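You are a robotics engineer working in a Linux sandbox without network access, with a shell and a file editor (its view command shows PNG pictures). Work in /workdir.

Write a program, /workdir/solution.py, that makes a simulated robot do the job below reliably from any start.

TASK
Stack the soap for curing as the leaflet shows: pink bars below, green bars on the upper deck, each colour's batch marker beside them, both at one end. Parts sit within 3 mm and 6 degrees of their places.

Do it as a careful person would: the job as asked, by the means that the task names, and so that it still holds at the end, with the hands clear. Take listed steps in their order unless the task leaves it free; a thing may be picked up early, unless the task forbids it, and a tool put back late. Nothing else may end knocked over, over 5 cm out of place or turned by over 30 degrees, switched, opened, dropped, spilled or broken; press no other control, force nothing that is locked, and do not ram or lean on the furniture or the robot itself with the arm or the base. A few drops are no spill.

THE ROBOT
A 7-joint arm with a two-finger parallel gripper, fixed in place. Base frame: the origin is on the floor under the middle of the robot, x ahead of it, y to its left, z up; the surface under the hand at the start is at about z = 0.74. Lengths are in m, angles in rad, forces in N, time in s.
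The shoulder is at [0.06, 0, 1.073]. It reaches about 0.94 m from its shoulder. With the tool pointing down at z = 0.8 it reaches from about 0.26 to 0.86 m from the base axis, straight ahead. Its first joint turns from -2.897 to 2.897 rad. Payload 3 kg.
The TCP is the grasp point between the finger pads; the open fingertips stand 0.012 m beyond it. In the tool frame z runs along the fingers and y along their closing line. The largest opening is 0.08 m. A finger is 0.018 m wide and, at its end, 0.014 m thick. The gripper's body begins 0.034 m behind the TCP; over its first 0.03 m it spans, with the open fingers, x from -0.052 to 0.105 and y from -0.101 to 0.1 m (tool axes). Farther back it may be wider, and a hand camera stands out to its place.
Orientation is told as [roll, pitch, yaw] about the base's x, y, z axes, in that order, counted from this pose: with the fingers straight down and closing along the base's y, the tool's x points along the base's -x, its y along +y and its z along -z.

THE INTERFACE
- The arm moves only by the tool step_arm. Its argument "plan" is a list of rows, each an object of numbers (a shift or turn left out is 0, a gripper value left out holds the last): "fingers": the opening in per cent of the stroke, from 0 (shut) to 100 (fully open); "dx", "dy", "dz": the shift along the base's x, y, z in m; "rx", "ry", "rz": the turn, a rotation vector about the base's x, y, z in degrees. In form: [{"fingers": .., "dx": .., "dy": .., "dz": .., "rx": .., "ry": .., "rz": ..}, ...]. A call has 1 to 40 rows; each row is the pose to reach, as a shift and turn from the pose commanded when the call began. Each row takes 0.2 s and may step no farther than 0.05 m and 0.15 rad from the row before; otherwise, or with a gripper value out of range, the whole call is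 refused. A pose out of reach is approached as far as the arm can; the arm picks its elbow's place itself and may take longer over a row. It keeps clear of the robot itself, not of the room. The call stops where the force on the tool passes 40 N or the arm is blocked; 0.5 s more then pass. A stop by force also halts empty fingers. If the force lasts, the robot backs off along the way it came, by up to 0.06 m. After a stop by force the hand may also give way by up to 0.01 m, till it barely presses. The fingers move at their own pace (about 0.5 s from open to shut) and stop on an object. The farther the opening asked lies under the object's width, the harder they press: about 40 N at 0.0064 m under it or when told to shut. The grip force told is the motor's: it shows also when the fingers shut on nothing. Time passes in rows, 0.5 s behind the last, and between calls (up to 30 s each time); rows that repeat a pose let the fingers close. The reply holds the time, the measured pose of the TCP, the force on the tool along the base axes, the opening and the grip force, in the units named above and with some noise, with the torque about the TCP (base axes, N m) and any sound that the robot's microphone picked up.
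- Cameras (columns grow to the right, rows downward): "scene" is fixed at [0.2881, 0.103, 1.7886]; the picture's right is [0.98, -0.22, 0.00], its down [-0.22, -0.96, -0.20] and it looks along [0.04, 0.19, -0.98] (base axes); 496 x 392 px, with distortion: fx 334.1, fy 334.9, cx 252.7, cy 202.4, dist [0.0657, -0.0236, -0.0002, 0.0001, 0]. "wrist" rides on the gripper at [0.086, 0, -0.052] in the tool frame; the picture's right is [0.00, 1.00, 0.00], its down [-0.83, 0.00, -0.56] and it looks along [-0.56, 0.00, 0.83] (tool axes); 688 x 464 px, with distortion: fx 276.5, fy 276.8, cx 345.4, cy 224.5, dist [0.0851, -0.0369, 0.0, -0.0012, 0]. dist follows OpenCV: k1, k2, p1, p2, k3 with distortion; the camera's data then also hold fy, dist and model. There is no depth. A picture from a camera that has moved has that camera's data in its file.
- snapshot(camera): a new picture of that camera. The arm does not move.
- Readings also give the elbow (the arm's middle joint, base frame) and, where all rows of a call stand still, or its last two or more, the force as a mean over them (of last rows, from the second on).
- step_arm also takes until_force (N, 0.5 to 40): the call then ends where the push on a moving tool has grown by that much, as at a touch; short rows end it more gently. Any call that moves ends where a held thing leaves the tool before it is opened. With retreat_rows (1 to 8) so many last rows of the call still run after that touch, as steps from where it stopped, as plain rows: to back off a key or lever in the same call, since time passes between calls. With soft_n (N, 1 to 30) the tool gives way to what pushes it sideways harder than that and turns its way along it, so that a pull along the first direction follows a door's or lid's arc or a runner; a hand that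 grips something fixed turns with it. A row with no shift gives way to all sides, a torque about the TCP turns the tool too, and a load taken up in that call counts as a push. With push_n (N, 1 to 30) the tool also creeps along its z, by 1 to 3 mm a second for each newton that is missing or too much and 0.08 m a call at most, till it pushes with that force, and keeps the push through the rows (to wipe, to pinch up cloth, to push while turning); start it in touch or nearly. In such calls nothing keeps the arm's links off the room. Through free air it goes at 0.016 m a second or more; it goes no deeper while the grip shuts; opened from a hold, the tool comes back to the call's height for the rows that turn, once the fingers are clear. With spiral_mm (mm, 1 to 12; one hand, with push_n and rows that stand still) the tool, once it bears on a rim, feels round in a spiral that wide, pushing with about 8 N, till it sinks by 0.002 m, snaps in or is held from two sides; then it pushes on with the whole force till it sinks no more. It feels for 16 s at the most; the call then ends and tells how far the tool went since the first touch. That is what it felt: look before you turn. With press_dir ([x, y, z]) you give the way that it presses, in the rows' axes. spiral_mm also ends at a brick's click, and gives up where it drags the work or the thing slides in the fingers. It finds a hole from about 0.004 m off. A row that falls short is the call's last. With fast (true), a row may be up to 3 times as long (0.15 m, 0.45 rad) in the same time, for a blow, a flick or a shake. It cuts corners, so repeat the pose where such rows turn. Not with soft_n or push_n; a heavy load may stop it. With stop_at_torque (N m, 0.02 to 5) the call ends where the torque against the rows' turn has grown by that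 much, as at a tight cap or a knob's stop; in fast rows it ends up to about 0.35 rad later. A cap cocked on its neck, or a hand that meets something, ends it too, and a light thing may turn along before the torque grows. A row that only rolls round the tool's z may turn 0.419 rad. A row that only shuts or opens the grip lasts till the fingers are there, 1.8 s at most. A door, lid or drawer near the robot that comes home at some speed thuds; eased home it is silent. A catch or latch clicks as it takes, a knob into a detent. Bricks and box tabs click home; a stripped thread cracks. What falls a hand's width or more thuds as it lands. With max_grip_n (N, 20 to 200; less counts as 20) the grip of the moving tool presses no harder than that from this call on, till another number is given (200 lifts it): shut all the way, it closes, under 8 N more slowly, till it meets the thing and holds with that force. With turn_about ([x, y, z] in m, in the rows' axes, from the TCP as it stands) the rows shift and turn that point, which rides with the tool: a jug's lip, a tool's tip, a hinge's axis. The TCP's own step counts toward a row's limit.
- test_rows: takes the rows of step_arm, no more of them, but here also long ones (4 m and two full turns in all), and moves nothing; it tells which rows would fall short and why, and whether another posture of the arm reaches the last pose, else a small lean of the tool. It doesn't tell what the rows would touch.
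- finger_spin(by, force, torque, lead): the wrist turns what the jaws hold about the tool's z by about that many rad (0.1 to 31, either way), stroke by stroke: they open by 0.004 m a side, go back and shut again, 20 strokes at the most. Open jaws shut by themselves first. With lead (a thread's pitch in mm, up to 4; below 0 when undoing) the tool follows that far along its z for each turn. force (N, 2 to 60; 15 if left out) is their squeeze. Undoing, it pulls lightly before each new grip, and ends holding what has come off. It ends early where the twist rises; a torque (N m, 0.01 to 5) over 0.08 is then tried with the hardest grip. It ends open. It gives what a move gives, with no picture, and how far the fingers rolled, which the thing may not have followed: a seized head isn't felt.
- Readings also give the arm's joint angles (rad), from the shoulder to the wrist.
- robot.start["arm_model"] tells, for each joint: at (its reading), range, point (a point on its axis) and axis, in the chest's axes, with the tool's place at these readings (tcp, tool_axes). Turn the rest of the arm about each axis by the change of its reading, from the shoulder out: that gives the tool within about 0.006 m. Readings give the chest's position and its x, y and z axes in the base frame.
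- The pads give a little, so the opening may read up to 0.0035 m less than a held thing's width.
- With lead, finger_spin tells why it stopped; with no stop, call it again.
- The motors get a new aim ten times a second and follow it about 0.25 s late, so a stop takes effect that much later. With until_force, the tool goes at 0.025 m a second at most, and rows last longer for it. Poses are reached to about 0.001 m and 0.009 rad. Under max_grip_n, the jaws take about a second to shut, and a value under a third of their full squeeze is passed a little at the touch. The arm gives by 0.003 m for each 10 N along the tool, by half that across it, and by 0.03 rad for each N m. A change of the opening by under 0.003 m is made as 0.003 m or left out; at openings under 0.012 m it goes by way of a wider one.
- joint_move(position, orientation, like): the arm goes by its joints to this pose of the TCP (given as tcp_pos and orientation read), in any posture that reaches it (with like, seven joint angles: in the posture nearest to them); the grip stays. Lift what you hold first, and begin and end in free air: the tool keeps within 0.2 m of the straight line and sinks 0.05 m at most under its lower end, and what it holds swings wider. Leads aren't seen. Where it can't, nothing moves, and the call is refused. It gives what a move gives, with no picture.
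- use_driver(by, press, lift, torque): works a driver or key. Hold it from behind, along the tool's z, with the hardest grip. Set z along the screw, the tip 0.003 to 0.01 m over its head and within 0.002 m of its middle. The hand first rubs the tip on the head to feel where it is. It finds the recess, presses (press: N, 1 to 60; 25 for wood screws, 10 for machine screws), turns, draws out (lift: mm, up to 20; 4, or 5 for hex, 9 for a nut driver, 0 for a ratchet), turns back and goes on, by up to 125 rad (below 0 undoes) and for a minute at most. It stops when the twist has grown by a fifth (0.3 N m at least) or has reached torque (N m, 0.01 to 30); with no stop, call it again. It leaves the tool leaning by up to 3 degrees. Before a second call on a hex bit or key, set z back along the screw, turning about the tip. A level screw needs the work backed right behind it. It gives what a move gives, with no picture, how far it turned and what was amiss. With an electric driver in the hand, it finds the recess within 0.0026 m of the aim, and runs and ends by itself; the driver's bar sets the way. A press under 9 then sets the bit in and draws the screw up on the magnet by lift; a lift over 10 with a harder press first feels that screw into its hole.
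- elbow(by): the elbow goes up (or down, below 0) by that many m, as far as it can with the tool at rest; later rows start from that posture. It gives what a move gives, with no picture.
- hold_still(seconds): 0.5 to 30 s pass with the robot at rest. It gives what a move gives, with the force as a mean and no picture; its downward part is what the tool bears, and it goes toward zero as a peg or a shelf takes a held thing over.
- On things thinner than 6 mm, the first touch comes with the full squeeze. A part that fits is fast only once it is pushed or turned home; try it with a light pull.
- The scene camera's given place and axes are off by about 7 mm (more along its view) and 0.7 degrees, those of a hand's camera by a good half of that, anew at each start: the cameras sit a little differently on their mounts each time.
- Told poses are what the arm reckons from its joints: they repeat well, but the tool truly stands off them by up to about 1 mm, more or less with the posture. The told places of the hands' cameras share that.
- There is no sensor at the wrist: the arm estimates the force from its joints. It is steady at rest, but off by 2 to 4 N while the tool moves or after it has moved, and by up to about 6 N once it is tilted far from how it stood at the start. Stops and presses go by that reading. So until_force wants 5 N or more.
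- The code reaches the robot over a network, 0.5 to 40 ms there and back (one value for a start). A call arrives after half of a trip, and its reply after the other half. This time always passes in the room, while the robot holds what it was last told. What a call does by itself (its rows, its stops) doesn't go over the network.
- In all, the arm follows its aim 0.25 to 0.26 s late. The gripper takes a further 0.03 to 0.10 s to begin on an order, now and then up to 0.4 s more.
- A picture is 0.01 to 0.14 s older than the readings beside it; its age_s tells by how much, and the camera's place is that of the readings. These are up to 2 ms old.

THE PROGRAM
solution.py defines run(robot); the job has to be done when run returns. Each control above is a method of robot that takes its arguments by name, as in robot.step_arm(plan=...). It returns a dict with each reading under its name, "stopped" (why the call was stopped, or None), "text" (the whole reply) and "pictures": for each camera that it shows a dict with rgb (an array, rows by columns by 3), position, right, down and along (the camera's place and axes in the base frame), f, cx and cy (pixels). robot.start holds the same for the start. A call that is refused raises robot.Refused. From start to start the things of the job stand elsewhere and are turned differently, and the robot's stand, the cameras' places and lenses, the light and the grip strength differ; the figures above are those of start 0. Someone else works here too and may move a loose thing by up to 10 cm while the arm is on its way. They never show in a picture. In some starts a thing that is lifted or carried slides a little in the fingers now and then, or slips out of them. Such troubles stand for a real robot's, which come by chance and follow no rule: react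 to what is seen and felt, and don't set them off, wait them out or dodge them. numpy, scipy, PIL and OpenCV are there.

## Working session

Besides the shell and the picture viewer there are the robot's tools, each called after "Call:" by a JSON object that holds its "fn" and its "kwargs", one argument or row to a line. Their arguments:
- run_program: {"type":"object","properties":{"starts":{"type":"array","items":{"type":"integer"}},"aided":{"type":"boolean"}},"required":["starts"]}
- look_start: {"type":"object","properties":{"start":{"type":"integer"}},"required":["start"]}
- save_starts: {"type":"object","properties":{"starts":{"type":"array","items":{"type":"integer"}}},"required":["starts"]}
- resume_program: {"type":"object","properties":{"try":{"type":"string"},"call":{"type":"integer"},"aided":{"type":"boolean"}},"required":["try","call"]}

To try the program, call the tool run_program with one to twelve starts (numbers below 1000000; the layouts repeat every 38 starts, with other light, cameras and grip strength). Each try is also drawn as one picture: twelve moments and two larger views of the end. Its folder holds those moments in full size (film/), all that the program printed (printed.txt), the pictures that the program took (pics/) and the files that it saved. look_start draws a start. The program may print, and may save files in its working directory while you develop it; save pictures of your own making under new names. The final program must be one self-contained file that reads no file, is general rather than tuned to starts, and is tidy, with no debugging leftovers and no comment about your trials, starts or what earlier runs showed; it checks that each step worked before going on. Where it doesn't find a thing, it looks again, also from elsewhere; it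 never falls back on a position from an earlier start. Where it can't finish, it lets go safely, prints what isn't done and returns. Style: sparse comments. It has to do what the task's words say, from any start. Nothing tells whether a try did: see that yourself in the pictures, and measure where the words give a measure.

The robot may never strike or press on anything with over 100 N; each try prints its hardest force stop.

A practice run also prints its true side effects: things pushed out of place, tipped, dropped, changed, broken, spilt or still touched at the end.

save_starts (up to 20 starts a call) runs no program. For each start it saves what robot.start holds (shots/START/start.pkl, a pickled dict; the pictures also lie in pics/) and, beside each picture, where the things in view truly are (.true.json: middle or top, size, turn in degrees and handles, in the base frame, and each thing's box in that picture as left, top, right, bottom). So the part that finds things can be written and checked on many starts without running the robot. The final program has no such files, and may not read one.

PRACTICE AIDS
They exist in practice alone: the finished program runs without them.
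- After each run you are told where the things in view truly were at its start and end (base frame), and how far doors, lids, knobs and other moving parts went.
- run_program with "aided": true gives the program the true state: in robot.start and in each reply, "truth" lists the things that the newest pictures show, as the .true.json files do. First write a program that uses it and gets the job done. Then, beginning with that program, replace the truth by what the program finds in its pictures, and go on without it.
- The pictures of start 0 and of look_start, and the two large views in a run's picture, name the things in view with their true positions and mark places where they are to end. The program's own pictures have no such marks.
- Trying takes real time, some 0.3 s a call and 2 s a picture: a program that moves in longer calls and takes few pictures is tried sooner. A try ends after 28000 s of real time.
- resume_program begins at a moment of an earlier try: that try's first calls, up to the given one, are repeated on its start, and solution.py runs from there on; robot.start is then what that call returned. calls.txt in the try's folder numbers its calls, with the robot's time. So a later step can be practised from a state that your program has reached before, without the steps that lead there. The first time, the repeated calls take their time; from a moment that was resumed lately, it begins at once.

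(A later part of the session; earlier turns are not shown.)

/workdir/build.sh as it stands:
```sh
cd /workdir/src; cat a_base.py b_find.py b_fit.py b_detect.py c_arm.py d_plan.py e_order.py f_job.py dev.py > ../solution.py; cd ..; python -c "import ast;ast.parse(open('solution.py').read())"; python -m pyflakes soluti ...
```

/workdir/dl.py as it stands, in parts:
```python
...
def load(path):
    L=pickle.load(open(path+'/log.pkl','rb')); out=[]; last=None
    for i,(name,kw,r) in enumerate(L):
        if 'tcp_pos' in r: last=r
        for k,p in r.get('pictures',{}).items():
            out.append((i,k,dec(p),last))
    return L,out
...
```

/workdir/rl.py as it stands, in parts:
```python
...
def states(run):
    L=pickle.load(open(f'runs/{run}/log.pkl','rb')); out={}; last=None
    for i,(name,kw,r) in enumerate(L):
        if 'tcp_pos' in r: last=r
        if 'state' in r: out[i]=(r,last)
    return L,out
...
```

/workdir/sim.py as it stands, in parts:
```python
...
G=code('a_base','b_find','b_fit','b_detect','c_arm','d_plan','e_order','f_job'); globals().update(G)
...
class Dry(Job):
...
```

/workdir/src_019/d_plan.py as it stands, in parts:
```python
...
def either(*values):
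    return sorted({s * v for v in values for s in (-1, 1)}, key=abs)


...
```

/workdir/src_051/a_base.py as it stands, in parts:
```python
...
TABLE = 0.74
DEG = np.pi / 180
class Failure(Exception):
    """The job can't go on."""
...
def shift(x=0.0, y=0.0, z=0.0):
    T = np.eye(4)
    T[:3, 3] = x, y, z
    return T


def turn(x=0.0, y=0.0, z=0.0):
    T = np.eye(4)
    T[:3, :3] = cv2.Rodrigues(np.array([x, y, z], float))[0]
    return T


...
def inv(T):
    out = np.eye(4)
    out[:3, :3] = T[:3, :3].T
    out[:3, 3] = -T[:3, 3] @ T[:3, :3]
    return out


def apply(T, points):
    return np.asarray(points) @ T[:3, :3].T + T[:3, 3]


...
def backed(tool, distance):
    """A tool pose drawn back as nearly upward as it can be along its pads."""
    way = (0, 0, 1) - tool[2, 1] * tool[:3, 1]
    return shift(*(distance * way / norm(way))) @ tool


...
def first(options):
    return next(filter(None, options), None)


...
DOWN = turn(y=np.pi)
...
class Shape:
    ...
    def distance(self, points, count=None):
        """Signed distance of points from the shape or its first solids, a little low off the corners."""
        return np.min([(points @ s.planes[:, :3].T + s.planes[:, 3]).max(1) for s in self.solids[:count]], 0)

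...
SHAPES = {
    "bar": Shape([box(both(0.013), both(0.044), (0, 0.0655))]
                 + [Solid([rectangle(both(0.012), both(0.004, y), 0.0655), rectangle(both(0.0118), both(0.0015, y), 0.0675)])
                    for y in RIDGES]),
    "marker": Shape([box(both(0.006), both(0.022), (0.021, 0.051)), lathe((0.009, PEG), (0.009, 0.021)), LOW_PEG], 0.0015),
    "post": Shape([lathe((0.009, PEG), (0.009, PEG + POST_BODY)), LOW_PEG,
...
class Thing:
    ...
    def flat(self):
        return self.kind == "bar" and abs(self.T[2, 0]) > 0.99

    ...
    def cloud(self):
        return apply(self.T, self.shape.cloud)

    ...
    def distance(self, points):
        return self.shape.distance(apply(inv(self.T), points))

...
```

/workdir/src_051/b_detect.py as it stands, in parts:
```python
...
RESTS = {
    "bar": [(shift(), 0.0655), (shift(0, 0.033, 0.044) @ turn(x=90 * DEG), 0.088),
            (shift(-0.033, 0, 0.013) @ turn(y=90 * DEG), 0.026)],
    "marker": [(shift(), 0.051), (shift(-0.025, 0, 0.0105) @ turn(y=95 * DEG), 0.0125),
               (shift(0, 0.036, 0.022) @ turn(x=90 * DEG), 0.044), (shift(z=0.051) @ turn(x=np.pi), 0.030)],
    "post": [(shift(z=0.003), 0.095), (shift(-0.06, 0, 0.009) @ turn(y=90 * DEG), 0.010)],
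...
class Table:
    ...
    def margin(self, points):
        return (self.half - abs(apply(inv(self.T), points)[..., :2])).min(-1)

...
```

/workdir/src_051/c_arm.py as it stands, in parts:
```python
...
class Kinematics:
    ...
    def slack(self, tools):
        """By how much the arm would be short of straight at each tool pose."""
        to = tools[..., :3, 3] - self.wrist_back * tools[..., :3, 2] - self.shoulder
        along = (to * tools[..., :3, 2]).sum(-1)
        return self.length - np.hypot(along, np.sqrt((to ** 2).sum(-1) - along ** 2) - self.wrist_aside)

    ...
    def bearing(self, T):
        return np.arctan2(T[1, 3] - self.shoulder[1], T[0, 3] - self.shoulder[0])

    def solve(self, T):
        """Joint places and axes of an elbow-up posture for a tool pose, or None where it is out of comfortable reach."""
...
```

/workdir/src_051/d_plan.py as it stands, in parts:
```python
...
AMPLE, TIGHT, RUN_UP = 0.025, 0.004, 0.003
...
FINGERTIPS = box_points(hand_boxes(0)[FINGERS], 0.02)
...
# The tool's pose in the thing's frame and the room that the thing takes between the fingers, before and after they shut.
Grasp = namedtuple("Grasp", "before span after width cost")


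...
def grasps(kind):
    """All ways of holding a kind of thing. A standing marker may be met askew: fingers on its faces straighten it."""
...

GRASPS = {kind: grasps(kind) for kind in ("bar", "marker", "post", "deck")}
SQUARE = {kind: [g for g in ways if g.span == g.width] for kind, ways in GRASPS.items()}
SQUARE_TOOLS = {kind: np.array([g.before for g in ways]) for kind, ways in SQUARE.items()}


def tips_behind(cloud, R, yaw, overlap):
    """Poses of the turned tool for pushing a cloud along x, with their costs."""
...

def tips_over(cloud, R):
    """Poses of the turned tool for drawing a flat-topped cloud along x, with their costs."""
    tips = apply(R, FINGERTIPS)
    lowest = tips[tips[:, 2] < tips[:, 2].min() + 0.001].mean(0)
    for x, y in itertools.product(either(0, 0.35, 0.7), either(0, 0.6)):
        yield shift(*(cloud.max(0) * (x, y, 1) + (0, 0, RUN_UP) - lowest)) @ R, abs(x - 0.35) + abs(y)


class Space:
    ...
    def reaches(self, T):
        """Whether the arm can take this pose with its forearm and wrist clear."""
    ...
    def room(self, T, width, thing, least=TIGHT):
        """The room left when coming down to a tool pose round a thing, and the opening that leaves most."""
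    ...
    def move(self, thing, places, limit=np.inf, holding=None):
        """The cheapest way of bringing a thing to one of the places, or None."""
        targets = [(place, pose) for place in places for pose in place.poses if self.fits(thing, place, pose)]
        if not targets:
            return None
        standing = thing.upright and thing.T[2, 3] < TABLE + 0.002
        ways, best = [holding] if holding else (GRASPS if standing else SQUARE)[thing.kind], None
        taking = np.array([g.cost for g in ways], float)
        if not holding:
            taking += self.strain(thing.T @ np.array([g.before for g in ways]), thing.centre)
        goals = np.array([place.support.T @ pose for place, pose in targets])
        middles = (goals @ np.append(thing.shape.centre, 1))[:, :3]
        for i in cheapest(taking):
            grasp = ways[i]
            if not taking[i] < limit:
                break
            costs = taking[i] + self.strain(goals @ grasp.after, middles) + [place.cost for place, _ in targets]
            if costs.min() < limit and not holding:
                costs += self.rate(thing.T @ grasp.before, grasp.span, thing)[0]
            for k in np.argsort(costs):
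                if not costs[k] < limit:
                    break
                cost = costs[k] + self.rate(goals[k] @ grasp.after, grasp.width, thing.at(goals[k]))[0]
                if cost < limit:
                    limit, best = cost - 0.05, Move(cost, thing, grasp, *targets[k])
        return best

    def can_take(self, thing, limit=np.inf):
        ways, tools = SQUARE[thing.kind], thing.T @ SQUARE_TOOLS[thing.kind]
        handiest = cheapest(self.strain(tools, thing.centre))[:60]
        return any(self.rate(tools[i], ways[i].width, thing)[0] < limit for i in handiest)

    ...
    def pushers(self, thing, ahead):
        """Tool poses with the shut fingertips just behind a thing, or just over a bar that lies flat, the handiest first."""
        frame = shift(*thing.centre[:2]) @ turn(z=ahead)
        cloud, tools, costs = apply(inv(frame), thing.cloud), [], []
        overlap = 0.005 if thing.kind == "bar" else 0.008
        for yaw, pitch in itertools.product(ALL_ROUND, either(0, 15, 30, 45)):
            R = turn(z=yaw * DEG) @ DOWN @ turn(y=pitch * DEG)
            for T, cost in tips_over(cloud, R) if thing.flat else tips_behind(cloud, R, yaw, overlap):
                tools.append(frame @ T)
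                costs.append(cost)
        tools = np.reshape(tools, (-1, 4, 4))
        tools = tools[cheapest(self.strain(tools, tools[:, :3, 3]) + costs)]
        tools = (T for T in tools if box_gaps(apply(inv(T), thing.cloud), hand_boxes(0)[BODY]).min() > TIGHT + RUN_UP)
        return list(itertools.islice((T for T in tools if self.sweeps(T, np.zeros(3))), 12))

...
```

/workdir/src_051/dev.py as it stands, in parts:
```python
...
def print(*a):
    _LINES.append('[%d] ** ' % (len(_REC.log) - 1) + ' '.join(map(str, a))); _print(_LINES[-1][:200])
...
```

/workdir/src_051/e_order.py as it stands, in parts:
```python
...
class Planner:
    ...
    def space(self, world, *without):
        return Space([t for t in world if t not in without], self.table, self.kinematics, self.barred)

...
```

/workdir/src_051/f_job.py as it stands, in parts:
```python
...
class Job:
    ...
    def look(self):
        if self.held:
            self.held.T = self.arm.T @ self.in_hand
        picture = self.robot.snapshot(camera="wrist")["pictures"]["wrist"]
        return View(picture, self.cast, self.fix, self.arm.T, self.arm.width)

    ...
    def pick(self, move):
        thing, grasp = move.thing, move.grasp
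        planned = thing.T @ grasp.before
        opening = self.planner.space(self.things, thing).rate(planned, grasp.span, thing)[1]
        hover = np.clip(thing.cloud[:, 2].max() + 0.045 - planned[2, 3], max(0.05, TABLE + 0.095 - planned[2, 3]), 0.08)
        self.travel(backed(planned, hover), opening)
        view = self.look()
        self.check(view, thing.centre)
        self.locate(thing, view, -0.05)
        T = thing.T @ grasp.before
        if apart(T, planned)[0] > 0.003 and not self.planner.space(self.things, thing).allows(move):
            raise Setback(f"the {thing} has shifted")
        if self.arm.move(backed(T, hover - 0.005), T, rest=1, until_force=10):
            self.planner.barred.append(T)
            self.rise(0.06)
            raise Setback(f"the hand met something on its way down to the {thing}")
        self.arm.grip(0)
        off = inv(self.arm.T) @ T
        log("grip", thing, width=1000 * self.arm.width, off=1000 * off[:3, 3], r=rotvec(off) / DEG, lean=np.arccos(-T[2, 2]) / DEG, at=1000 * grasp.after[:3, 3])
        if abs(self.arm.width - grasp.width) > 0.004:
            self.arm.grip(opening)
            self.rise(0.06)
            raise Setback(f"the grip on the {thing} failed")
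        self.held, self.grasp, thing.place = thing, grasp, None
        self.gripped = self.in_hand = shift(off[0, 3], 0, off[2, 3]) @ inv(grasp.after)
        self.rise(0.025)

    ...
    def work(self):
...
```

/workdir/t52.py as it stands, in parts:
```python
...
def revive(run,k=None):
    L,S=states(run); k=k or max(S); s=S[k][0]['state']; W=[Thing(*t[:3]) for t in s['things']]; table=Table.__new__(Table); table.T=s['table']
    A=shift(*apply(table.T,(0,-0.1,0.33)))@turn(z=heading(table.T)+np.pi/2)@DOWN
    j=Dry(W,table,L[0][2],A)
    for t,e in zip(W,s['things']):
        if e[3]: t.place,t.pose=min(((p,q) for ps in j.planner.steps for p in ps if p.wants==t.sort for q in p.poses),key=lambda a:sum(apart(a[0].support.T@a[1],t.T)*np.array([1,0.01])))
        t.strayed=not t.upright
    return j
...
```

```bash
cd /workdir && export OMP_NUM_THREADS=1; python - <<'E'
def sub(p,old,new):
    s=open(p).read(); assert s.count(old)==1,(p,old); open(p,'w').write(s.replace(old,new))
p='src/d_plan.py'
sub(p,'''Grasp = namedtuple("Grasp", "before span after width cost")
''','''# A grasp with a `face` (1 or -1) is loose: it is only fit for shifting a marker that lies with that face up.
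Grasp = namedtuple("Grasp", "before span after width cost face", defaults=[0])
''')
sub(p,'''GRASPS = {kind: grasps(kind)''','''def loose_grasps():
    """Ways of pinching a lying marker by its corners, for where the hand can't line up with it."""
    found, shape = [], SHAPES["marker"]
    for over, twist, z in itertools.product((0, np.pi), either(12, 24, 36, 48, 60, 75), (0.0165, 0.0185)):
        rest = RESTS["marker"][1][0] @ turn(z=over)
        middle = apply(rest, (0, 0, 0.036 if abs(twist) < 55 else 0.030))
        for yaw, pitch in itertools.product((twist, twist + 180), either(0, 8, 16, 24, 31, 38)):
            T = inv(rest) @ shift(*middle[:2], z) @ turn(z=yaw * DEG) @ DOWN @ turn(y=pitch * DEG)
            span = 2 * abs(apply(inv(T), shape.cloud)[:, 1]).max()
            found.append(Grasp(T, span, T, span, 2 + abs(twist) / 40 + 100 * z, np.sign(rest[2, 0])))
    return found


LOOSE = loose_grasps()
GRASPS = {kind: grasps(kind)''')
sub(p,'''        ways, best = [holding] if holding else (GRASPS if standing else SQUARE)[thing.kind], None
''','''        lying = thing.kind == "marker" and abs(thing.T[2, 0]) > 0.98
        ways, best = [holding] if holding else (GRASPS if standing else SQUARE)[thing.kind] + LOOSE * int(lying), None
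''')
sub(p,'''            if costs.min() < limit and not holding:
''','''            if grasp.face:
                costs[grasp.face * goals[:, 2, 0] < 0.98] = np.inf
            if costs.min() < limit and not holding:
''')
p='src/f_job.py'
sub(p,'''        if abs(self.arm.width - grasp.width) > 0.004:
''','''        if not (0.03 if grasp.face else grasp.width - 0.004) <= self.arm.width <= grasp.width + 0.004:
''')
sub(p,'''        self.held, self.grasp, thing.place = thing, grasp, None
''','''        self.held, self.grasp, thing.place = thing, grasp, None
        thing.awry |= bool(grasp.face)
''')
E
cat > t93.py <<'E'
from t52 import *
import re
G['filling']=lambda *a:(1,0)
def lying(x,y,up):   # the plate's middle and the heading of the marker's up axis
    R=turn(z=up*DEG)@RESTS['marker'][1][0]; return shift(x,y,TABLE)@shift(*-apply(R,(0,0,0.036))[:2])@R
def state(run,col):
    k=[int(x) for x in re.findall(r'\[(\d+)\] MOVE %s marker'%col,open(f'runs/{run}/log.txt').read())][0]
    L,S=states(run); return min(i for i in S if i>k)
class Done(Exception): pass
_p=Dry.pick
def pick(s,m):
    if m.grasp.face: s.out.append('LOOSE')
    _p(s,m)
Dry.pick=pick
_n=Dry.next_move
def nm(s):
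    if s.target.upright and s.target.place: raise Done
    return _n(s)
Dry.next_move=nm
def trial(j,col,T):
    t=j.target=[t for t in j.things if t.sort==('marker',col)][0]; t.T,t.place,t.strayed=T,None,True
    G['print']=lambda *a:j.out.append('!'+a[0][:30]); t0=time.time(); ok=False
    try: j.work()
    except Done: ok=True
    except Failure as e: j.out.append('FAIL '+str(e)[:22])
    return ok,'%.0fs '%(time.time()-t0)+' '.join(j.out)
if __name__=='__main__':
    print(len(LOOSE),sorted({round(g.span,3) for g in LOOSE}))
    for run,col,pose in [('043_start403','green',(0.737,-0.421,-125)),('046_start424','pink',(0.352,0.827,117)),('046_start424','pink',(0.347,0.843,126)),('046_start424','pink',(0.41,0.883,60))][int(sys.argv[1])::2]:
        print(run,pose,*trial(revive(run,state(run,col)),col,lying(*pose)),flush=True)
E
(timeout 400 python t93.py 0 > /tmp/a.txt 2>&1 & timeout 400 python t93.py 1 > /tmp/b.txt 2>&1; wait); cut -c1-300 /tmp/a.txt /tmp/b.txt
```

```text
1056 [np.float64(0.049), np.float64(0.053), np.float64(0.054), np.float64(0.057), np.float64(0.059)]
043_start403 (0.737, -0.421, -125) True 2s LOOSE gM6>table gM9/20,75
046_start424 (0.347, 0.843, 126) False 6s FAIL there is no room or re
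1056 [np.float64(0.049), np.float64(0.053), np.float64(0.054), np.float64(0.057), np.float64(0.059)]
046_start424 (0.352, 0.827, 117) False 23s P>deck STIRpM21~17/3 FAIL there is no room or re
046_start424 (0.41, 0.883, 60) False 5s FAIL there is no room or re
```

```bash
cd /workdir && export OMP_NUM_THREADS=1; cat > t94.py <<'E'
from t93 import *
run,col='046_start424','pink'
for pose in ((0.352,0.827,117),(0.347,0.843,126),(0.41,0.883,60),(0.372,0.835,90)):
    j=revive(run,state(run,col)); t=[t for t in j.things if t.sort==('marker',col)][0]; t.T=lying(*pose)
    W=[x for x in j.things if x.kind in('leaflet','base','deck','holder') or x is t]; sp=j.planner.space(W,t)
    mid=apply(t.T,(0,0,0.036)); b=j.kinematics.bearing(t.T); print(pose,'bearing %.0f'%np.degrees(b),'margin %.3f'%j.planner.table.margin(mid[None])[0],'holder gap',[round(float(x.distance(t.cloud).min()),3) for x in W if x.kind in('holder','leaflet')])
    for pitch in (24,31,38,42,46,50):
        line=''
        for d in range(-60,61,10):
            best=' '
            for z in (0.0165,0.0185,0.0205):
                T=shift(*mid[:2],TABLE+z)@turn(z=b+np.pi+d*DEG)@DOWN@turn(y=-pitch*DEG)
                if T[:2,2]@np.array([np.cos(b),np.sin(b)])<0: T=shift(*mid[:2],TABLE+z)@turn(z=b+np.pi+d*DEG)@DOWN@turn(y=pitch*DEG)
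                c='s' if j.kinematics.slack(T)<0.001 else 'o' if sp.room(T,0.054,t)[0]<TIGHT else 'k' if j.kinematics.solve(T) is None else 'a' if not sp.reaches(T) else 'b' if not sp.reaches(backed(T,0.08)) else 'Y'
                best=c if best!='Y' else best
            line+=best
        print('  ',pitch,line)
E
python t94.py; grep -n "^HOLDER_HEIGHT\|HOLDER_HEIGHT =" src/a_base.py
```

```text
(0.352, 0.827, 117) bearing 69 margin 0.064 holder gap [0.065, 0.502, 0.039]
   24 sssssssssssss
   31 ssssssossssss
   38 ssssoooooosss
   42 sssooooooosss
   46 sssooooooosss
   50 sssooooooooss
(0.347, 0.843, 126) bearing 69 margin 0.049 holder gap [0.078, 0.516, 0.048]
   24 sssssssssssss
   31 sssssssssssss
   38 sssssssssssss
   42 sssssssssssss
   46 sssssssssssss
   50 sssssssssssss
(0.41, 0.883, 60) bearing 69 margin 0.064 holder gap [0.071, 0.51, 0.11]
   24 sssssssssssss
   31 sssssssssssss
   38 sssssssssssss
   42 sssssssssssss
   46 sssssssssssss
   50 sssssssssssss
(0.372, 0.835, 90) bearing 69 margin 0.072 holder gap [0.064, 0.501, 0.057]
   24 sssssssssssss
   31 sssssssssssss
   38 sssssssssssss
   42 sssssssssssss
   46 sssssssssssss
   50 sssssssssssss
215:DECK_HEIGHT, BASE_HEIGHT, HOLDER_HEIGHT = 0.018, 0.028, 0.016
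```

```bash
cd /workdir && awk '{printf "%s %s %s; ", $1,$2,substr($4,1,4)}' runs/055_start462/calls.txt | cut -d';' -f112-146; ls runs/055_start462/pics | grep png | tail -28 | head -9 | tr '\n' ' '; python - <<'E'
import cv2,numpy as np,glob,json
f=sorted(glob.glob('runs/055_start462/pics/*_wrist.png'))[-24:-20]
for x in f: print(x[-13:],{k:v for k,v in json.load(open(x[:-3]+'json')).items() if k in('position','along','right')})
ims=[cv2.resize(cv2.imread(x),None,fx=.5,fy=.5,interpolation=cv2.INTER_AREA) for x in f]
cv2.imwrite('/tmp/m.png',np.hstack(ims))
E
```

```text
 112 189.8 step; 113 189.9 snap; 114 196.8 step; 115 196.8 snap; 116 200.3 step; 117 201.8 step; 118 202.7 step; 119 206.4 step; 120 207.5 elbo; 121 207.6 snap; 122 210.3 step; 123 211.5 step; 124 212.5 step; 125 213.8 step; 126 213.8 snap; 127 219.6 step; 128 224.2 step; 129 225.5 step; 130 226.5 elbo; 131 226.5 snap; 132 229.5 step; 133 230.6 step; 134 231.8 step; 135 233.3 step; 136 234.4 elbo; 137 239.0 step; 138 242.3 step; 139 242.3 snap; 140 244.1 step; 141 244.1 snap; 142 246.2 step; 143 246.2 snap; 144 249.8 step; 145 249.8 snap; 146 254.5 step
127_wrist.png 133_wrist.png 138_wrist.png 141_wrist.png 148_wrist.png 153_wrist.png 159_wrist.png 168_wrist.png 171_wrist.png 148_wrist.png {'position': [0.1426, 0.66, 0.8456], 'right': [0.0099, 0.9999, 0.0051], 'along': [0.7555, -0.0042, -0.6552]}
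153_wrist.png {'position': [0.1425, 0.6595, 0.8629], 'right': [0.0094, 1.0, 0.0048], 'along': [0.7553, -0.004, -0.6554]}
159_wrist.png {'position': [0.3594, 0.8657, 0.9224], 'right': [0.8295, -0.4884, 0.271], 'along': [0.2397, -0.1269, -0.9625]}
168_wrist.png {'position': [0.1902, 0.4703, 1.0804], 'right': [-0.6366, 0.7712, 0.0074], 'along': [0.2865, 0.2454, -0.9261]}
```

View /tmp/m.png

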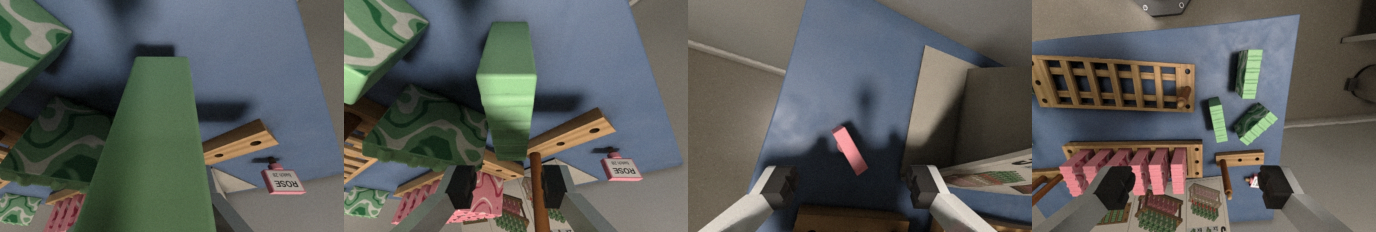

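```bash
cd /workdir && cat > solution.py <<'E'
import numpy as np
def run(robot):
    r=robot.start; print(r["tcp_pos"],np.round(np.degrees(r["orientation"]),1),r["width"],r["finger_force"],r["force"])
    print([x for x in robot.snapshot(camera="wrist").get("truth",[]) if "pink batch" in str(x)][:1])
E
```

```text
(no output)
```

Call:
{"fn": "resume_program", "kwargs": {
  "try": "055_start462",
  "call": 133,
  "aided": true
}}

```text
start 462: the program ran to its end; ended at 231 s after 1 calls; force stops 0; side effects: cs marker0 is still touched; picture: runs/056_start462/film.png
truly, at the start (base frame, m): rack base middle [0.504, 0.511, 0.754], turned -50.0 degrees; upper deck middle [0.36, 0.369, 0.749], turned -53.0 degrees; rack post middle [0.366, 0.694, 0.804], turned 45.0 degrees; rack post middle [0.332, 0.728, 0.804], turned 45.0 degrees; rack post middle [0.687, 0.372, 0.804], turned 45.0 degrees; rack post middle [0.721, 0.339, 0.804], turned 45.0 degrees; pink soap bar middle [0.194, 0.499, 0.773], turned 42.0 degrees; pink soap bar middle [0.118, 0.613, 0.773], turned 26.0 degrees; pink soap bar middle [0.542, 0.159, 0.773], turned 38.0 degrees; pink soap bar middle [0.236, 0.652, 0.773], turned 29.0 degrees; pink soap bar middle [0.619, 0.309, 0.773], turned 50.0 degrees; pink soap bar middle [0.703, 0.208, 0.773], turned 52.0 degrees; pink batch marker middle [0.372, 0.822, 0.765], turned -90.0 degrees; green soap bar middle [0.158, 0.567, 0.773], turned 39.0 degrees; green soap bar middle [0.483, 0.193, 0.773], turned 50.0 degrees; green soap bar middle [0.605, 0.115, 0.773], turned -90.0 degrees
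truly, at the end (base frame, m): rack base middle [0.504, 0.511, 0.754], turned -50.0 degrees; upper deck middle [0.36, 0.369, 0.749], turned -53.0 degrees; rack post middle [0.366, 0.694, 0.804], turned 45.0 degrees; rack post middle [0.265, 0.493, 0.806], turned 21.0 degrees; rack post middle [0.687, 0.372, 0.804], turned 45.0 degrees; rack post middle [0.721, 0.339, 0.804], turned 45.0 degrees; pink soap bar middle [0.519, 0.492, 0.793], turned 40.0 degrees; pink soap bar middle [0.431, 0.6, 0.793], turned 40.0 degrees; pink soap bar middle [0.548, 0.458, 0.793], turned 40.0 degrees; pink soap bar middle [0.462, 0.563, 0.793], turned 40.0 degrees; pink soap bar middle [0.579, 0.421, 0.793], turned 40.0 degrees; pink soap bar middle [0.49, 0.529, 0.793], turned 39.0 degrees; pink batch marker middle [0.385, 0.824, 0.768], turned -118.0 degrees; green soap bar middle [0.483, 0.193, 0.773], turned 50.0 degrees; green soap bar middle [0.605, 0.115, 0.773], turned -90.0 degrees; green soap bar middle [0.271, 0.588, 0.773], turned 51.0 degrees
[0.3721, 0.81, 0.7825] [  19.1   33.6 -109.6] 0.0118 20.0 [0.6, 2.1, 0.1]
[{'name': 'pink batch marker', 'centre': [0.385, 0.824, 0.768], 'size': [0.044, 0.018, 0.051], 'yaw': -118.0, 'tilt': 19, 'foot_top_z': [0.737, 0.798]}]
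```

```bash
cd /workdir && cp solution_051.py solution.py; cp $(ls runs/056_start462/pics/*_wrist.png | tail -1) /tmp/m.png
```

```text
(no output)
```

View /tmp/m.png

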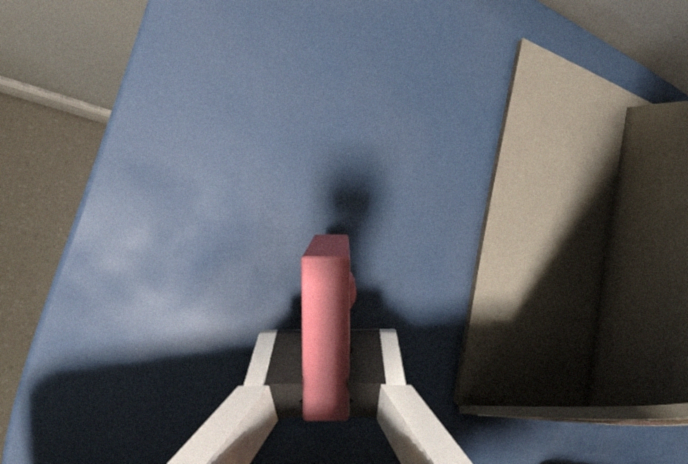

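```bash
cd /workdir && export OMP_NUM_THREADS=1; python - <<'E'
def sub(p,old,new):
    s=open(p).read(); assert s.count(old)==1,(p,old); open(p,'w').write(s.replace(old,new))
sub('src/a_base.py','''        return self.kind == "bar" and abs(self.T[2, 0]) > 0.99''','''        return self.kind in ("bar", "marker") and abs(self.T[2, 0]) > 0.99''')
p='src/d_plan.py'
sub(p,'''def tips_over(cloud, R):
    """Poses of the turned tool for drawing a flat-topped cloud along x, with their costs."""
    tips = apply(R, FINGERTIPS)
    lowest = tips[tips[:, 2] < tips[:, 2].min() + 0.001].mean(0)
    for x, y in itertools.product(either(0, 0.35, 0.7), either(0, 0.6)):
        yield shift(*(cloud.max(0) * (x, y, 1) + (0, 0, RUN_UP) - lowest)) @ R, abs(x - 0.35) + abs(y)
''','''def tips_over(corners, top, R):
    """Poses of the turned tool for drawing a slab with these corners along x, with their costs."""
    tips = apply(R, FINGERTIPS)
    lowest = tips[tips[:, 2] < tips[:, 2].min() + 0.001].mean(0)
    for x, y in itertools.product(either(0, 0.35, 0.7), either(0, 0.6)):
        spot = corners.mean(0)[:2] + np.ptp(corners, axis=0)[:2] * (x, y) / 2
        yield shift(*((*spot, top + RUN_UP) - lowest)) @ R, abs(x - 0.35) + abs(y)
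''')
sub(p,'''or just over a bar that lies flat, the handiest first."""''','''or just over one that lies flat, the handiest first."""''')
sub(p,'''        overlap = 0.005 if thing.kind == "bar" else 0.008
''','''        slab, overlap = apply(inv(frame) @ thing.T, thing.shape.solids[0].corners), 0.005 if thing.kind == "bar" else 0.008
''')
sub(p,'''            for T, cost in tips_over(cloud, R) if thing.flat else tips_behind(cloud, R, yaw, overlap):
''','''            for T, cost in tips_over(slab, cloud[:, 2].max(), R) if thing.flat else tips_behind(cloud, R, yaw, overlap):
''')
sub(p,'''        lying = thing.kind == "marker" and abs(thing.T[2, 0]) > 0.98
        ways, best = [holding] if holding else (GRASPS if standing else SQUARE)[thing.kind] + LOOSE * int(lying), None
''','''        ways, best = [holding] if holding else GRASPS[thing.kind] if standing else firm_or_loose(thing), None
''')
sub(p,'''        ways, tools = SQUARE[thing.kind], thing.T @ SQUARE_TOOLS[thing.kind]
''','''        ways = firm_or_loose(thing)
        tools = thing.T @ np.array([g.before for g in ways])
''')
sub(p,'''SQUARE_TOOLS = {kind: np.array([g.before for g in ways]) for kind, ways in SQUARE.items()}
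''','''

def firm_or_loose(thing):
    return SQUARE[thing.kind] + (LOOSE if thing.kind == "marker" and thing.flat else [])
''')
E
sed -i 's/^\(.*\)\[int(sys.argv\[1\])::2\]/\1[int(sys.argv[1])::2]/' t93.py
(timeout 400 python t93.py 0 > /tmp/a.txt 2>&1 & timeout 400 python t93.py 1 > /tmp/b.txt 2>&1; wait); cut -c1-300 /tmp/a.txt /tmp/b.txt | grep -v np.float
```

```text
043_start403 (0.737, -0.421, -125) True 3s LOOSE gM6>table gM9/20,75
046_start424 (0.347, 0.843, 126) True 28s gB>table gB>table P>deck PUSHpM42 gB>table(9s) LOOSE pM9/24,24>table pM16/20,75>deck pM/25,25>holder pM
046_start424 (0.352, 0.827, 117) True 39s P>deck PUSHpM21 gB>table(14s) gB>table(13s) LOOSE pM14/31,31>table pM15/20,75>deck pM/25,25>holder pM
046_start424 (0.41, 0.883, 60) False 5s FAIL there is no room or re
```

```bash
cd /workdir && sh build.sh && cat >> solution.py <<'E'
def _stop(self):
    self.look(); raise Failure('test over')
Job.next_move=_stop
E
```

```text
(no output)
```

Call:
{"fn": "run_program", "kwargs": {
  "starts": [441,462],
  "aided": true
}}

```text
start 441: the program ran to its end; ended at 36 s after 23 calls; force stops 0; side effects: none; picture: runs/057_start441/film.png
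truly, at the start (base frame, m): rack base middle [0.532, -0.083, 0.754], turned -85.0 degrees; upper deck middle [0.371, -0.1, 0.749], turned -90.0 degrees; rack post middle [0.599, 0.132, 0.804], turned 0.0 degrees; rack post middle [0.599, 0.18, 0.804], turned 0.0 degrees; rack post middle [0.599, -0.322, 0.804], turned 0.0 degrees; rack post middle [0.599, -0.37, 0.804], turned 0.0 degrees; pink soap bar middle [0.333, 0.123, 0.773], turned -15.0 degrees; pink soap bar middle [0.35, 0.255, 0.773], turned 17.0 degrees; pink soap bar middle [0.38, -0.382, 0.773], turned 3.0 degrees; pink soap bar middle [0.5, 0.177, 0.773], turned 12.0 degrees; pink soap bar middle [0.516, -0.311, 0.773], turned -14.0 degrees; pink soap bar middle [0.47, -0.435, 0.773], turned -13.0 degrees; pink batch marker middle [0.663, 0.236, 0.765], turned -7.0 degrees; green soap bar middle [0.364, 0.188, 0.773], turned 0.0 degrees; green soap bar middle [0.396, -0.307, 0.773], turned -1.0 degrees; green soap bar middle [0.361, -0.434, 0.773], turned -5.0 degrees
truly, at the end (base frame, m): rack base middle [0.532, -0.083, 0.754], turned -85.0 degrees; upper deck middle [0.371, -0.1, 0.749], turned -90.0 degrees; rack post middle [0.599, 0.132, 0.804], turned 0.0 degrees; rack post middle [0.599, 0.18, 0.804], turned 0.0 degrees; rack post middle [0.599, -0.322, 0.804], turned 0.0 degrees; rack post middle [0.599, -0.37, 0.804], turned 0.0 degrees; pink soap bar middle [0.333, 0.123, 0.773], turned -15.0 degrees; pink soap bar middle [0.35, 0.255, 0.773], turned 17.0 degrees; pink soap bar middle [0.38, -0.382, 0.773], turned 3.0 degrees; pink soap bar middle [0.5, 0.177, 0.773], turned 12.0 degrees; pink soap bar middle [0.516, -0.311, 0.773], turned -14.0 degrees; pink soap bar middle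 [0.47, -0.435, 0.773], turned -13.0 degrees; pink batch marker middle [0.663, 0.236, 0.765], turned -7.0 degrees; green soap bar middle [0.364, 0.188, 0.773], turned 0.0 degrees; green soap bar middle [0.396, -0.307, 0.773], turned -1.0 degrees; green soap bar middle [0.361, -0.434, 0.773], turned -5.0 degrees
[23] ** Stopped: test over. Not done: 1 x pink marker, 6 x pink bar, 4 x post, 1 x deck, 1 x green marker, 6 x green bar.
24 calls, 10 pictures, 43 s, cpu 12 s

start 462: the program ran to its end; ended at 37 s after 23 calls; force stops 0; side effects: none; picture: runs/057_start462/film.png
truly, at the start (base frame, m): rack base middle [0.504, 0.511, 0.754], turned -50.0 degrees; upper deck middle [0.36, 0.369, 0.749], turned -53.0 degrees; rack post middle [0.366, 0.694, 0.804], turned 45.0 degrees; rack post middle [0.332, 0.728, 0.804], turned 45.0 degrees; rack post middle [0.687, 0.372, 0.804], turned 45.0 degrees; rack post middle [0.721, 0.339, 0.804], turned 45.0 degrees; pink soap bar middle [0.194, 0.499, 0.773], turned 42.0 degrees; pink soap bar middle [0.118, 0.613, 0.773], turned 26.0 degrees; pink soap bar middle [0.542, 0.159, 0.773], turned 38.0 degrees; pink soap bar middle [0.236, 0.652, 0.773], turned 29.0 degrees; pink soap bar middle [0.619, 0.309, 0.773], turned 50.0 degrees; pink soap bar middle [0.703, 0.208, 0.773], turned 52.0 degrees; pink batch marker middle [0.372, 0.822, 0.765], turned -90.0 degrees; green soap bar middle [0.158, 0.567, 0.773], turned 39.0 degrees; green soap bar middle [0.483, 0.193, 0.773], turned 50.0 degrees; green soap bar middle [0.605, 0.115, 0.773], turned -90.0 degrees
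truly, at the end (base frame, m): rack base middle [0.504, 0.511, 0.754], turned -50.0 degrees; upper deck middle [0.36, 0.369, 0.749], turned -53.0 degrees; rack post middle [0.366, 0.694, 0.804], turned 45.0 degrees; rack post middle [0.332, 0.728, 0.804], turned 45.0 degrees; rack post middle [0.687, 0.372, 0.804], turned 45.0 degrees; rack post middle [0.721, 0.339, 0.804], turned 45.0 degrees; pink soap bar middle [0.194, 0.499, 0.773], turned 42.0 degrees; pink soap bar middle [0.118, 0.613, 0.773], turned 26.0 degrees; pink soap bar middle [0.542, 0.159, 0.773], turned 38.0 degrees; pink soap bar middle [0.236, 0.652, 0.773], turned 29.0 degrees; pink soap bar middle [0.619, 0.309, 0.773], turned 50.0 degrees; pink soap bar middle [0.703, 0.208, 0.773], turned 52.0 degrees; pink batch marker middle [0.372, 0.822, 0.765], turned -90.0 degrees; green soap bar middle [0.158, 0.567, 0.773], turned 39.0 degrees; green soap bar middle [0.483, 0.193, 0.773], turned 50.0 degrees; green soap bar middle [0.605, 0.115, 0.773], turned -90.0 degrees
[23] ** Stopped: test over. Not done: 1 x pink marker, 6 x pink bar, 4 x post, 1 x deck, 1 x green marker, 6 x green bar.
24 calls, 10 pictures, 43 s, cpu 11 s
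```

```bash
cd /workdir && cp solution_051.py solution.py; ls -d runs/05[6-9]*
```

```text
runs/056_start462
runs/057_start441
runs/057_start462
```

```bash
cd /workdir && ls && cat mkres.py && wc -l src/*.py && cat t93.py
```

```text
build.sh
c0.pkl
c1.pkl
cal0.py
cam.py
carries.py
col0.py
dl.py
drop.py
drops.pkl
ed.py
ends.py
final.py
gs.py
held
heldres.pkl
heldres_old.pkl
hl.py
jl.py
keys.txt
lib0.py
light.pkl
m2.py
m3.py
m4.py
m5.py
meas.py
mkres.py
mkw.py
mo.py
o0.txt
o1.txt
phys.py
pics
rec.out
rec.py
rec.txt
rec_bar1.txt
rec_old.txt
replay.py
rl.py
runs
shots
sim.py
solution.py
solution_044.py
solution_051.py
src
src_013
src_016
src_019
src_020
src_024
src_031
src_032
src_038
src_040
src_041
src_043
src_044
src_051
start0
t1.py
t10.py
t11.py
t12.py
t13.py
t14.py
t15.py
t16.py
t17.py
t18.py
t19.py
t2.py
t20.py
t21.py
t22.py
t23.py
t24.py
t25.py
t26.py
t27.py
t28.py
t3.py
t30.py
t31.py
t32.py
t33.py
t34.py
t35.py
t36.py
t37.py
t38.py
t39.py
t4.py
t40.py
t41.py
t42.py
t43.py
t44.py
t45.py
t46.py
t47.py
t48.py
t49.py
t5.py
t50.py
t51.py
t52.py
t53.py
t54.py
t55.py
t56.out
t56.py
t57.py
t58.py
t6.py
t60.py
t61.py
t62.py
t63.py
t64.py
t65.py
t66.py
t67.py
t68.py
t69.py
t7.py
t70.py
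t71.py
t72.py
t73.py
t74.py
t75.py
t76.py
t77.py
t78.py
t79.py
t8.py
t80.py
t81.py
t82.py
t83.pkl
t83.py
t84.py
t85.py
t86.py
t87.py
t88.py
t9.py
t90.py
t91.py
t92.py
t93.py
t94.py
tl.py
tv.py
undef.py
v
worlds.pkl
x4.npy
# solution.py that goes on from the state at a snapshot of an earlier try: python mkres.py RUN CALL [survey]
import sys,pickle,base64,zlib,subprocess,numpy as np
run,call=sys.argv[1],int(sys.argv[2]); L=pickle.load(open(f'runs/{run}/log.pkl','rb'))
k=max(i for i,e in enumerate(L[:call+1]) if 'state' in e[2]); s=L[k][2]['state']
st={a:b for a,b in L[0][2].items() if a!='text'}; st['pictures']={'wrist':dict(st['pictures']['wrist'])}; st['pictures']['wrist']['rgb']=None
def plain(o):
    if isinstance(o,np.ndarray): return o.tolist()
    if isinstance(o,np.generic): return o.item()
    if isinstance(o,dict): return {a:plain(b) for a,b in o.items()}
    if isinstance(o,(list,tuple)): return [plain(b) for b in o]
    return o
subprocess.run(['sh','build.sh'])
open('solution.py','a').write(f'''
_S,_ST={plain(s)!r},{plain(st)!r}
_run2=run
def run(robot):
    class P:
        Refused=robot.Refused; start=_ST
        def __getattr__(s,n): return getattr(robot,n)
    _ST['pictures']['wrist']['rgb']=np.zeros((464,688,3),np.uint8)
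    _run2(P())
def _first(self):
    self.arm.reply=self.robot.hold_still(seconds=0.5); self.arm.aim=self.arm.T
    self.cast,self.fix=np.float32(_S['cast']),np.array(_S['fix']); self.things+=[Thing(k,c,np.array(T)) for k,c,T,_ in _S['things']]
    table=Table.__new__(Table); table.T=np.array(_S['table']); self.planner=Planner(self.things,table,self.kinematics)
    for t,e in zip(self.things,_S['things']):
        if e[3]: t.place,t.pose=min(((p,q) for ps in self.planner.steps for p in ps if p.wants==t.sort for q in p.poses),key=lambda a:sum(apart(a[0].support.T@a[1],t.T)*np.array([1,0.01])))
    self.begun=True
    if _S['held'] is not None: del self.things[_S['held']]
    {'self.recover()' if len(sys.argv)>3 else 'pass'}
    for t in self.things: t.strayed=not t.upright
Job.first_survey=_first
''')
print('state from call',k)
   454 src/a_base.py
   233 src/b_detect.py
    99 src/b_find.py
   188 src/b_fit.py
   185 src/c_arm.py
   441 src/d_plan.py
    80 src/dev.py
   195 src/e_order.py
   479 src/f_job.py
    26 src/t_drop.py
    13 src/t_near.py
    15 src/t_reach.py
    25 src/t_survey.py
  2433 total
from t52 import *
import re
G['filling']=lambda *a:(1,0)
def lying(x,y,up):   # the plate's middle and the heading of the marker's up axis
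    R=turn(z=up*DEG)@RESTS['marker'][1][0]; return shift(x,y,TABLE)@shift(*-apply(R,(0,0,0.036))[:2])@R
def state(run,col):
    k=[int(x) for x in re.findall(r'\[(\d+)\] MOVE %s marker'%col,open(f'runs/{run}/log.txt').read())][0]
    L,S=states(run); return min(i for i in S if i>k)
class Done(Exception): pass
_p=Dry.pick
def pick(s,m):
    if m.grasp.face: s.out.append('LOOSE')
    _p(s,m)
Dry.pick=pick
_n=Dry.next_move
def nm(s):
    if s.target.upright and s.target.place: raise Done
    return _n(s)
Dry.next_move=nm
def trial(j,col,T):
    t=j.target=[t for t in j.things if t.sort==('marker',col)][0]; t.T,t.place,t.strayed=T,None,True
    G['print']=lambda *a:j.out.append('!'+a[0][:30]); t0=time.time(); ok=False
    try: j.work()
    except Done: ok=True
    except Failure as e: j.out.append('FAIL '+str(e)[:22])
    return ok,'%.0fs '%(time.time()-t0)+' '.join(j.out)
if __name__=='__main__':
    print(len(LOOSE),sorted({round(g.span,3) for g in LOOSE}))
    for run,col,pose in [('043_start403','green',(0.737,-0.421,-125)),('046_start424','pink',(0.352,0.827,117)),('046_start424','pink',(0.347,0.843,126)),('046_start424','pink',(0.41,0.883,60))][int(sys.argv[1])::2]:
        print(run,pose,*trial(revive(run,state(run,col)),col,lying(*pose)),flush=True)
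```

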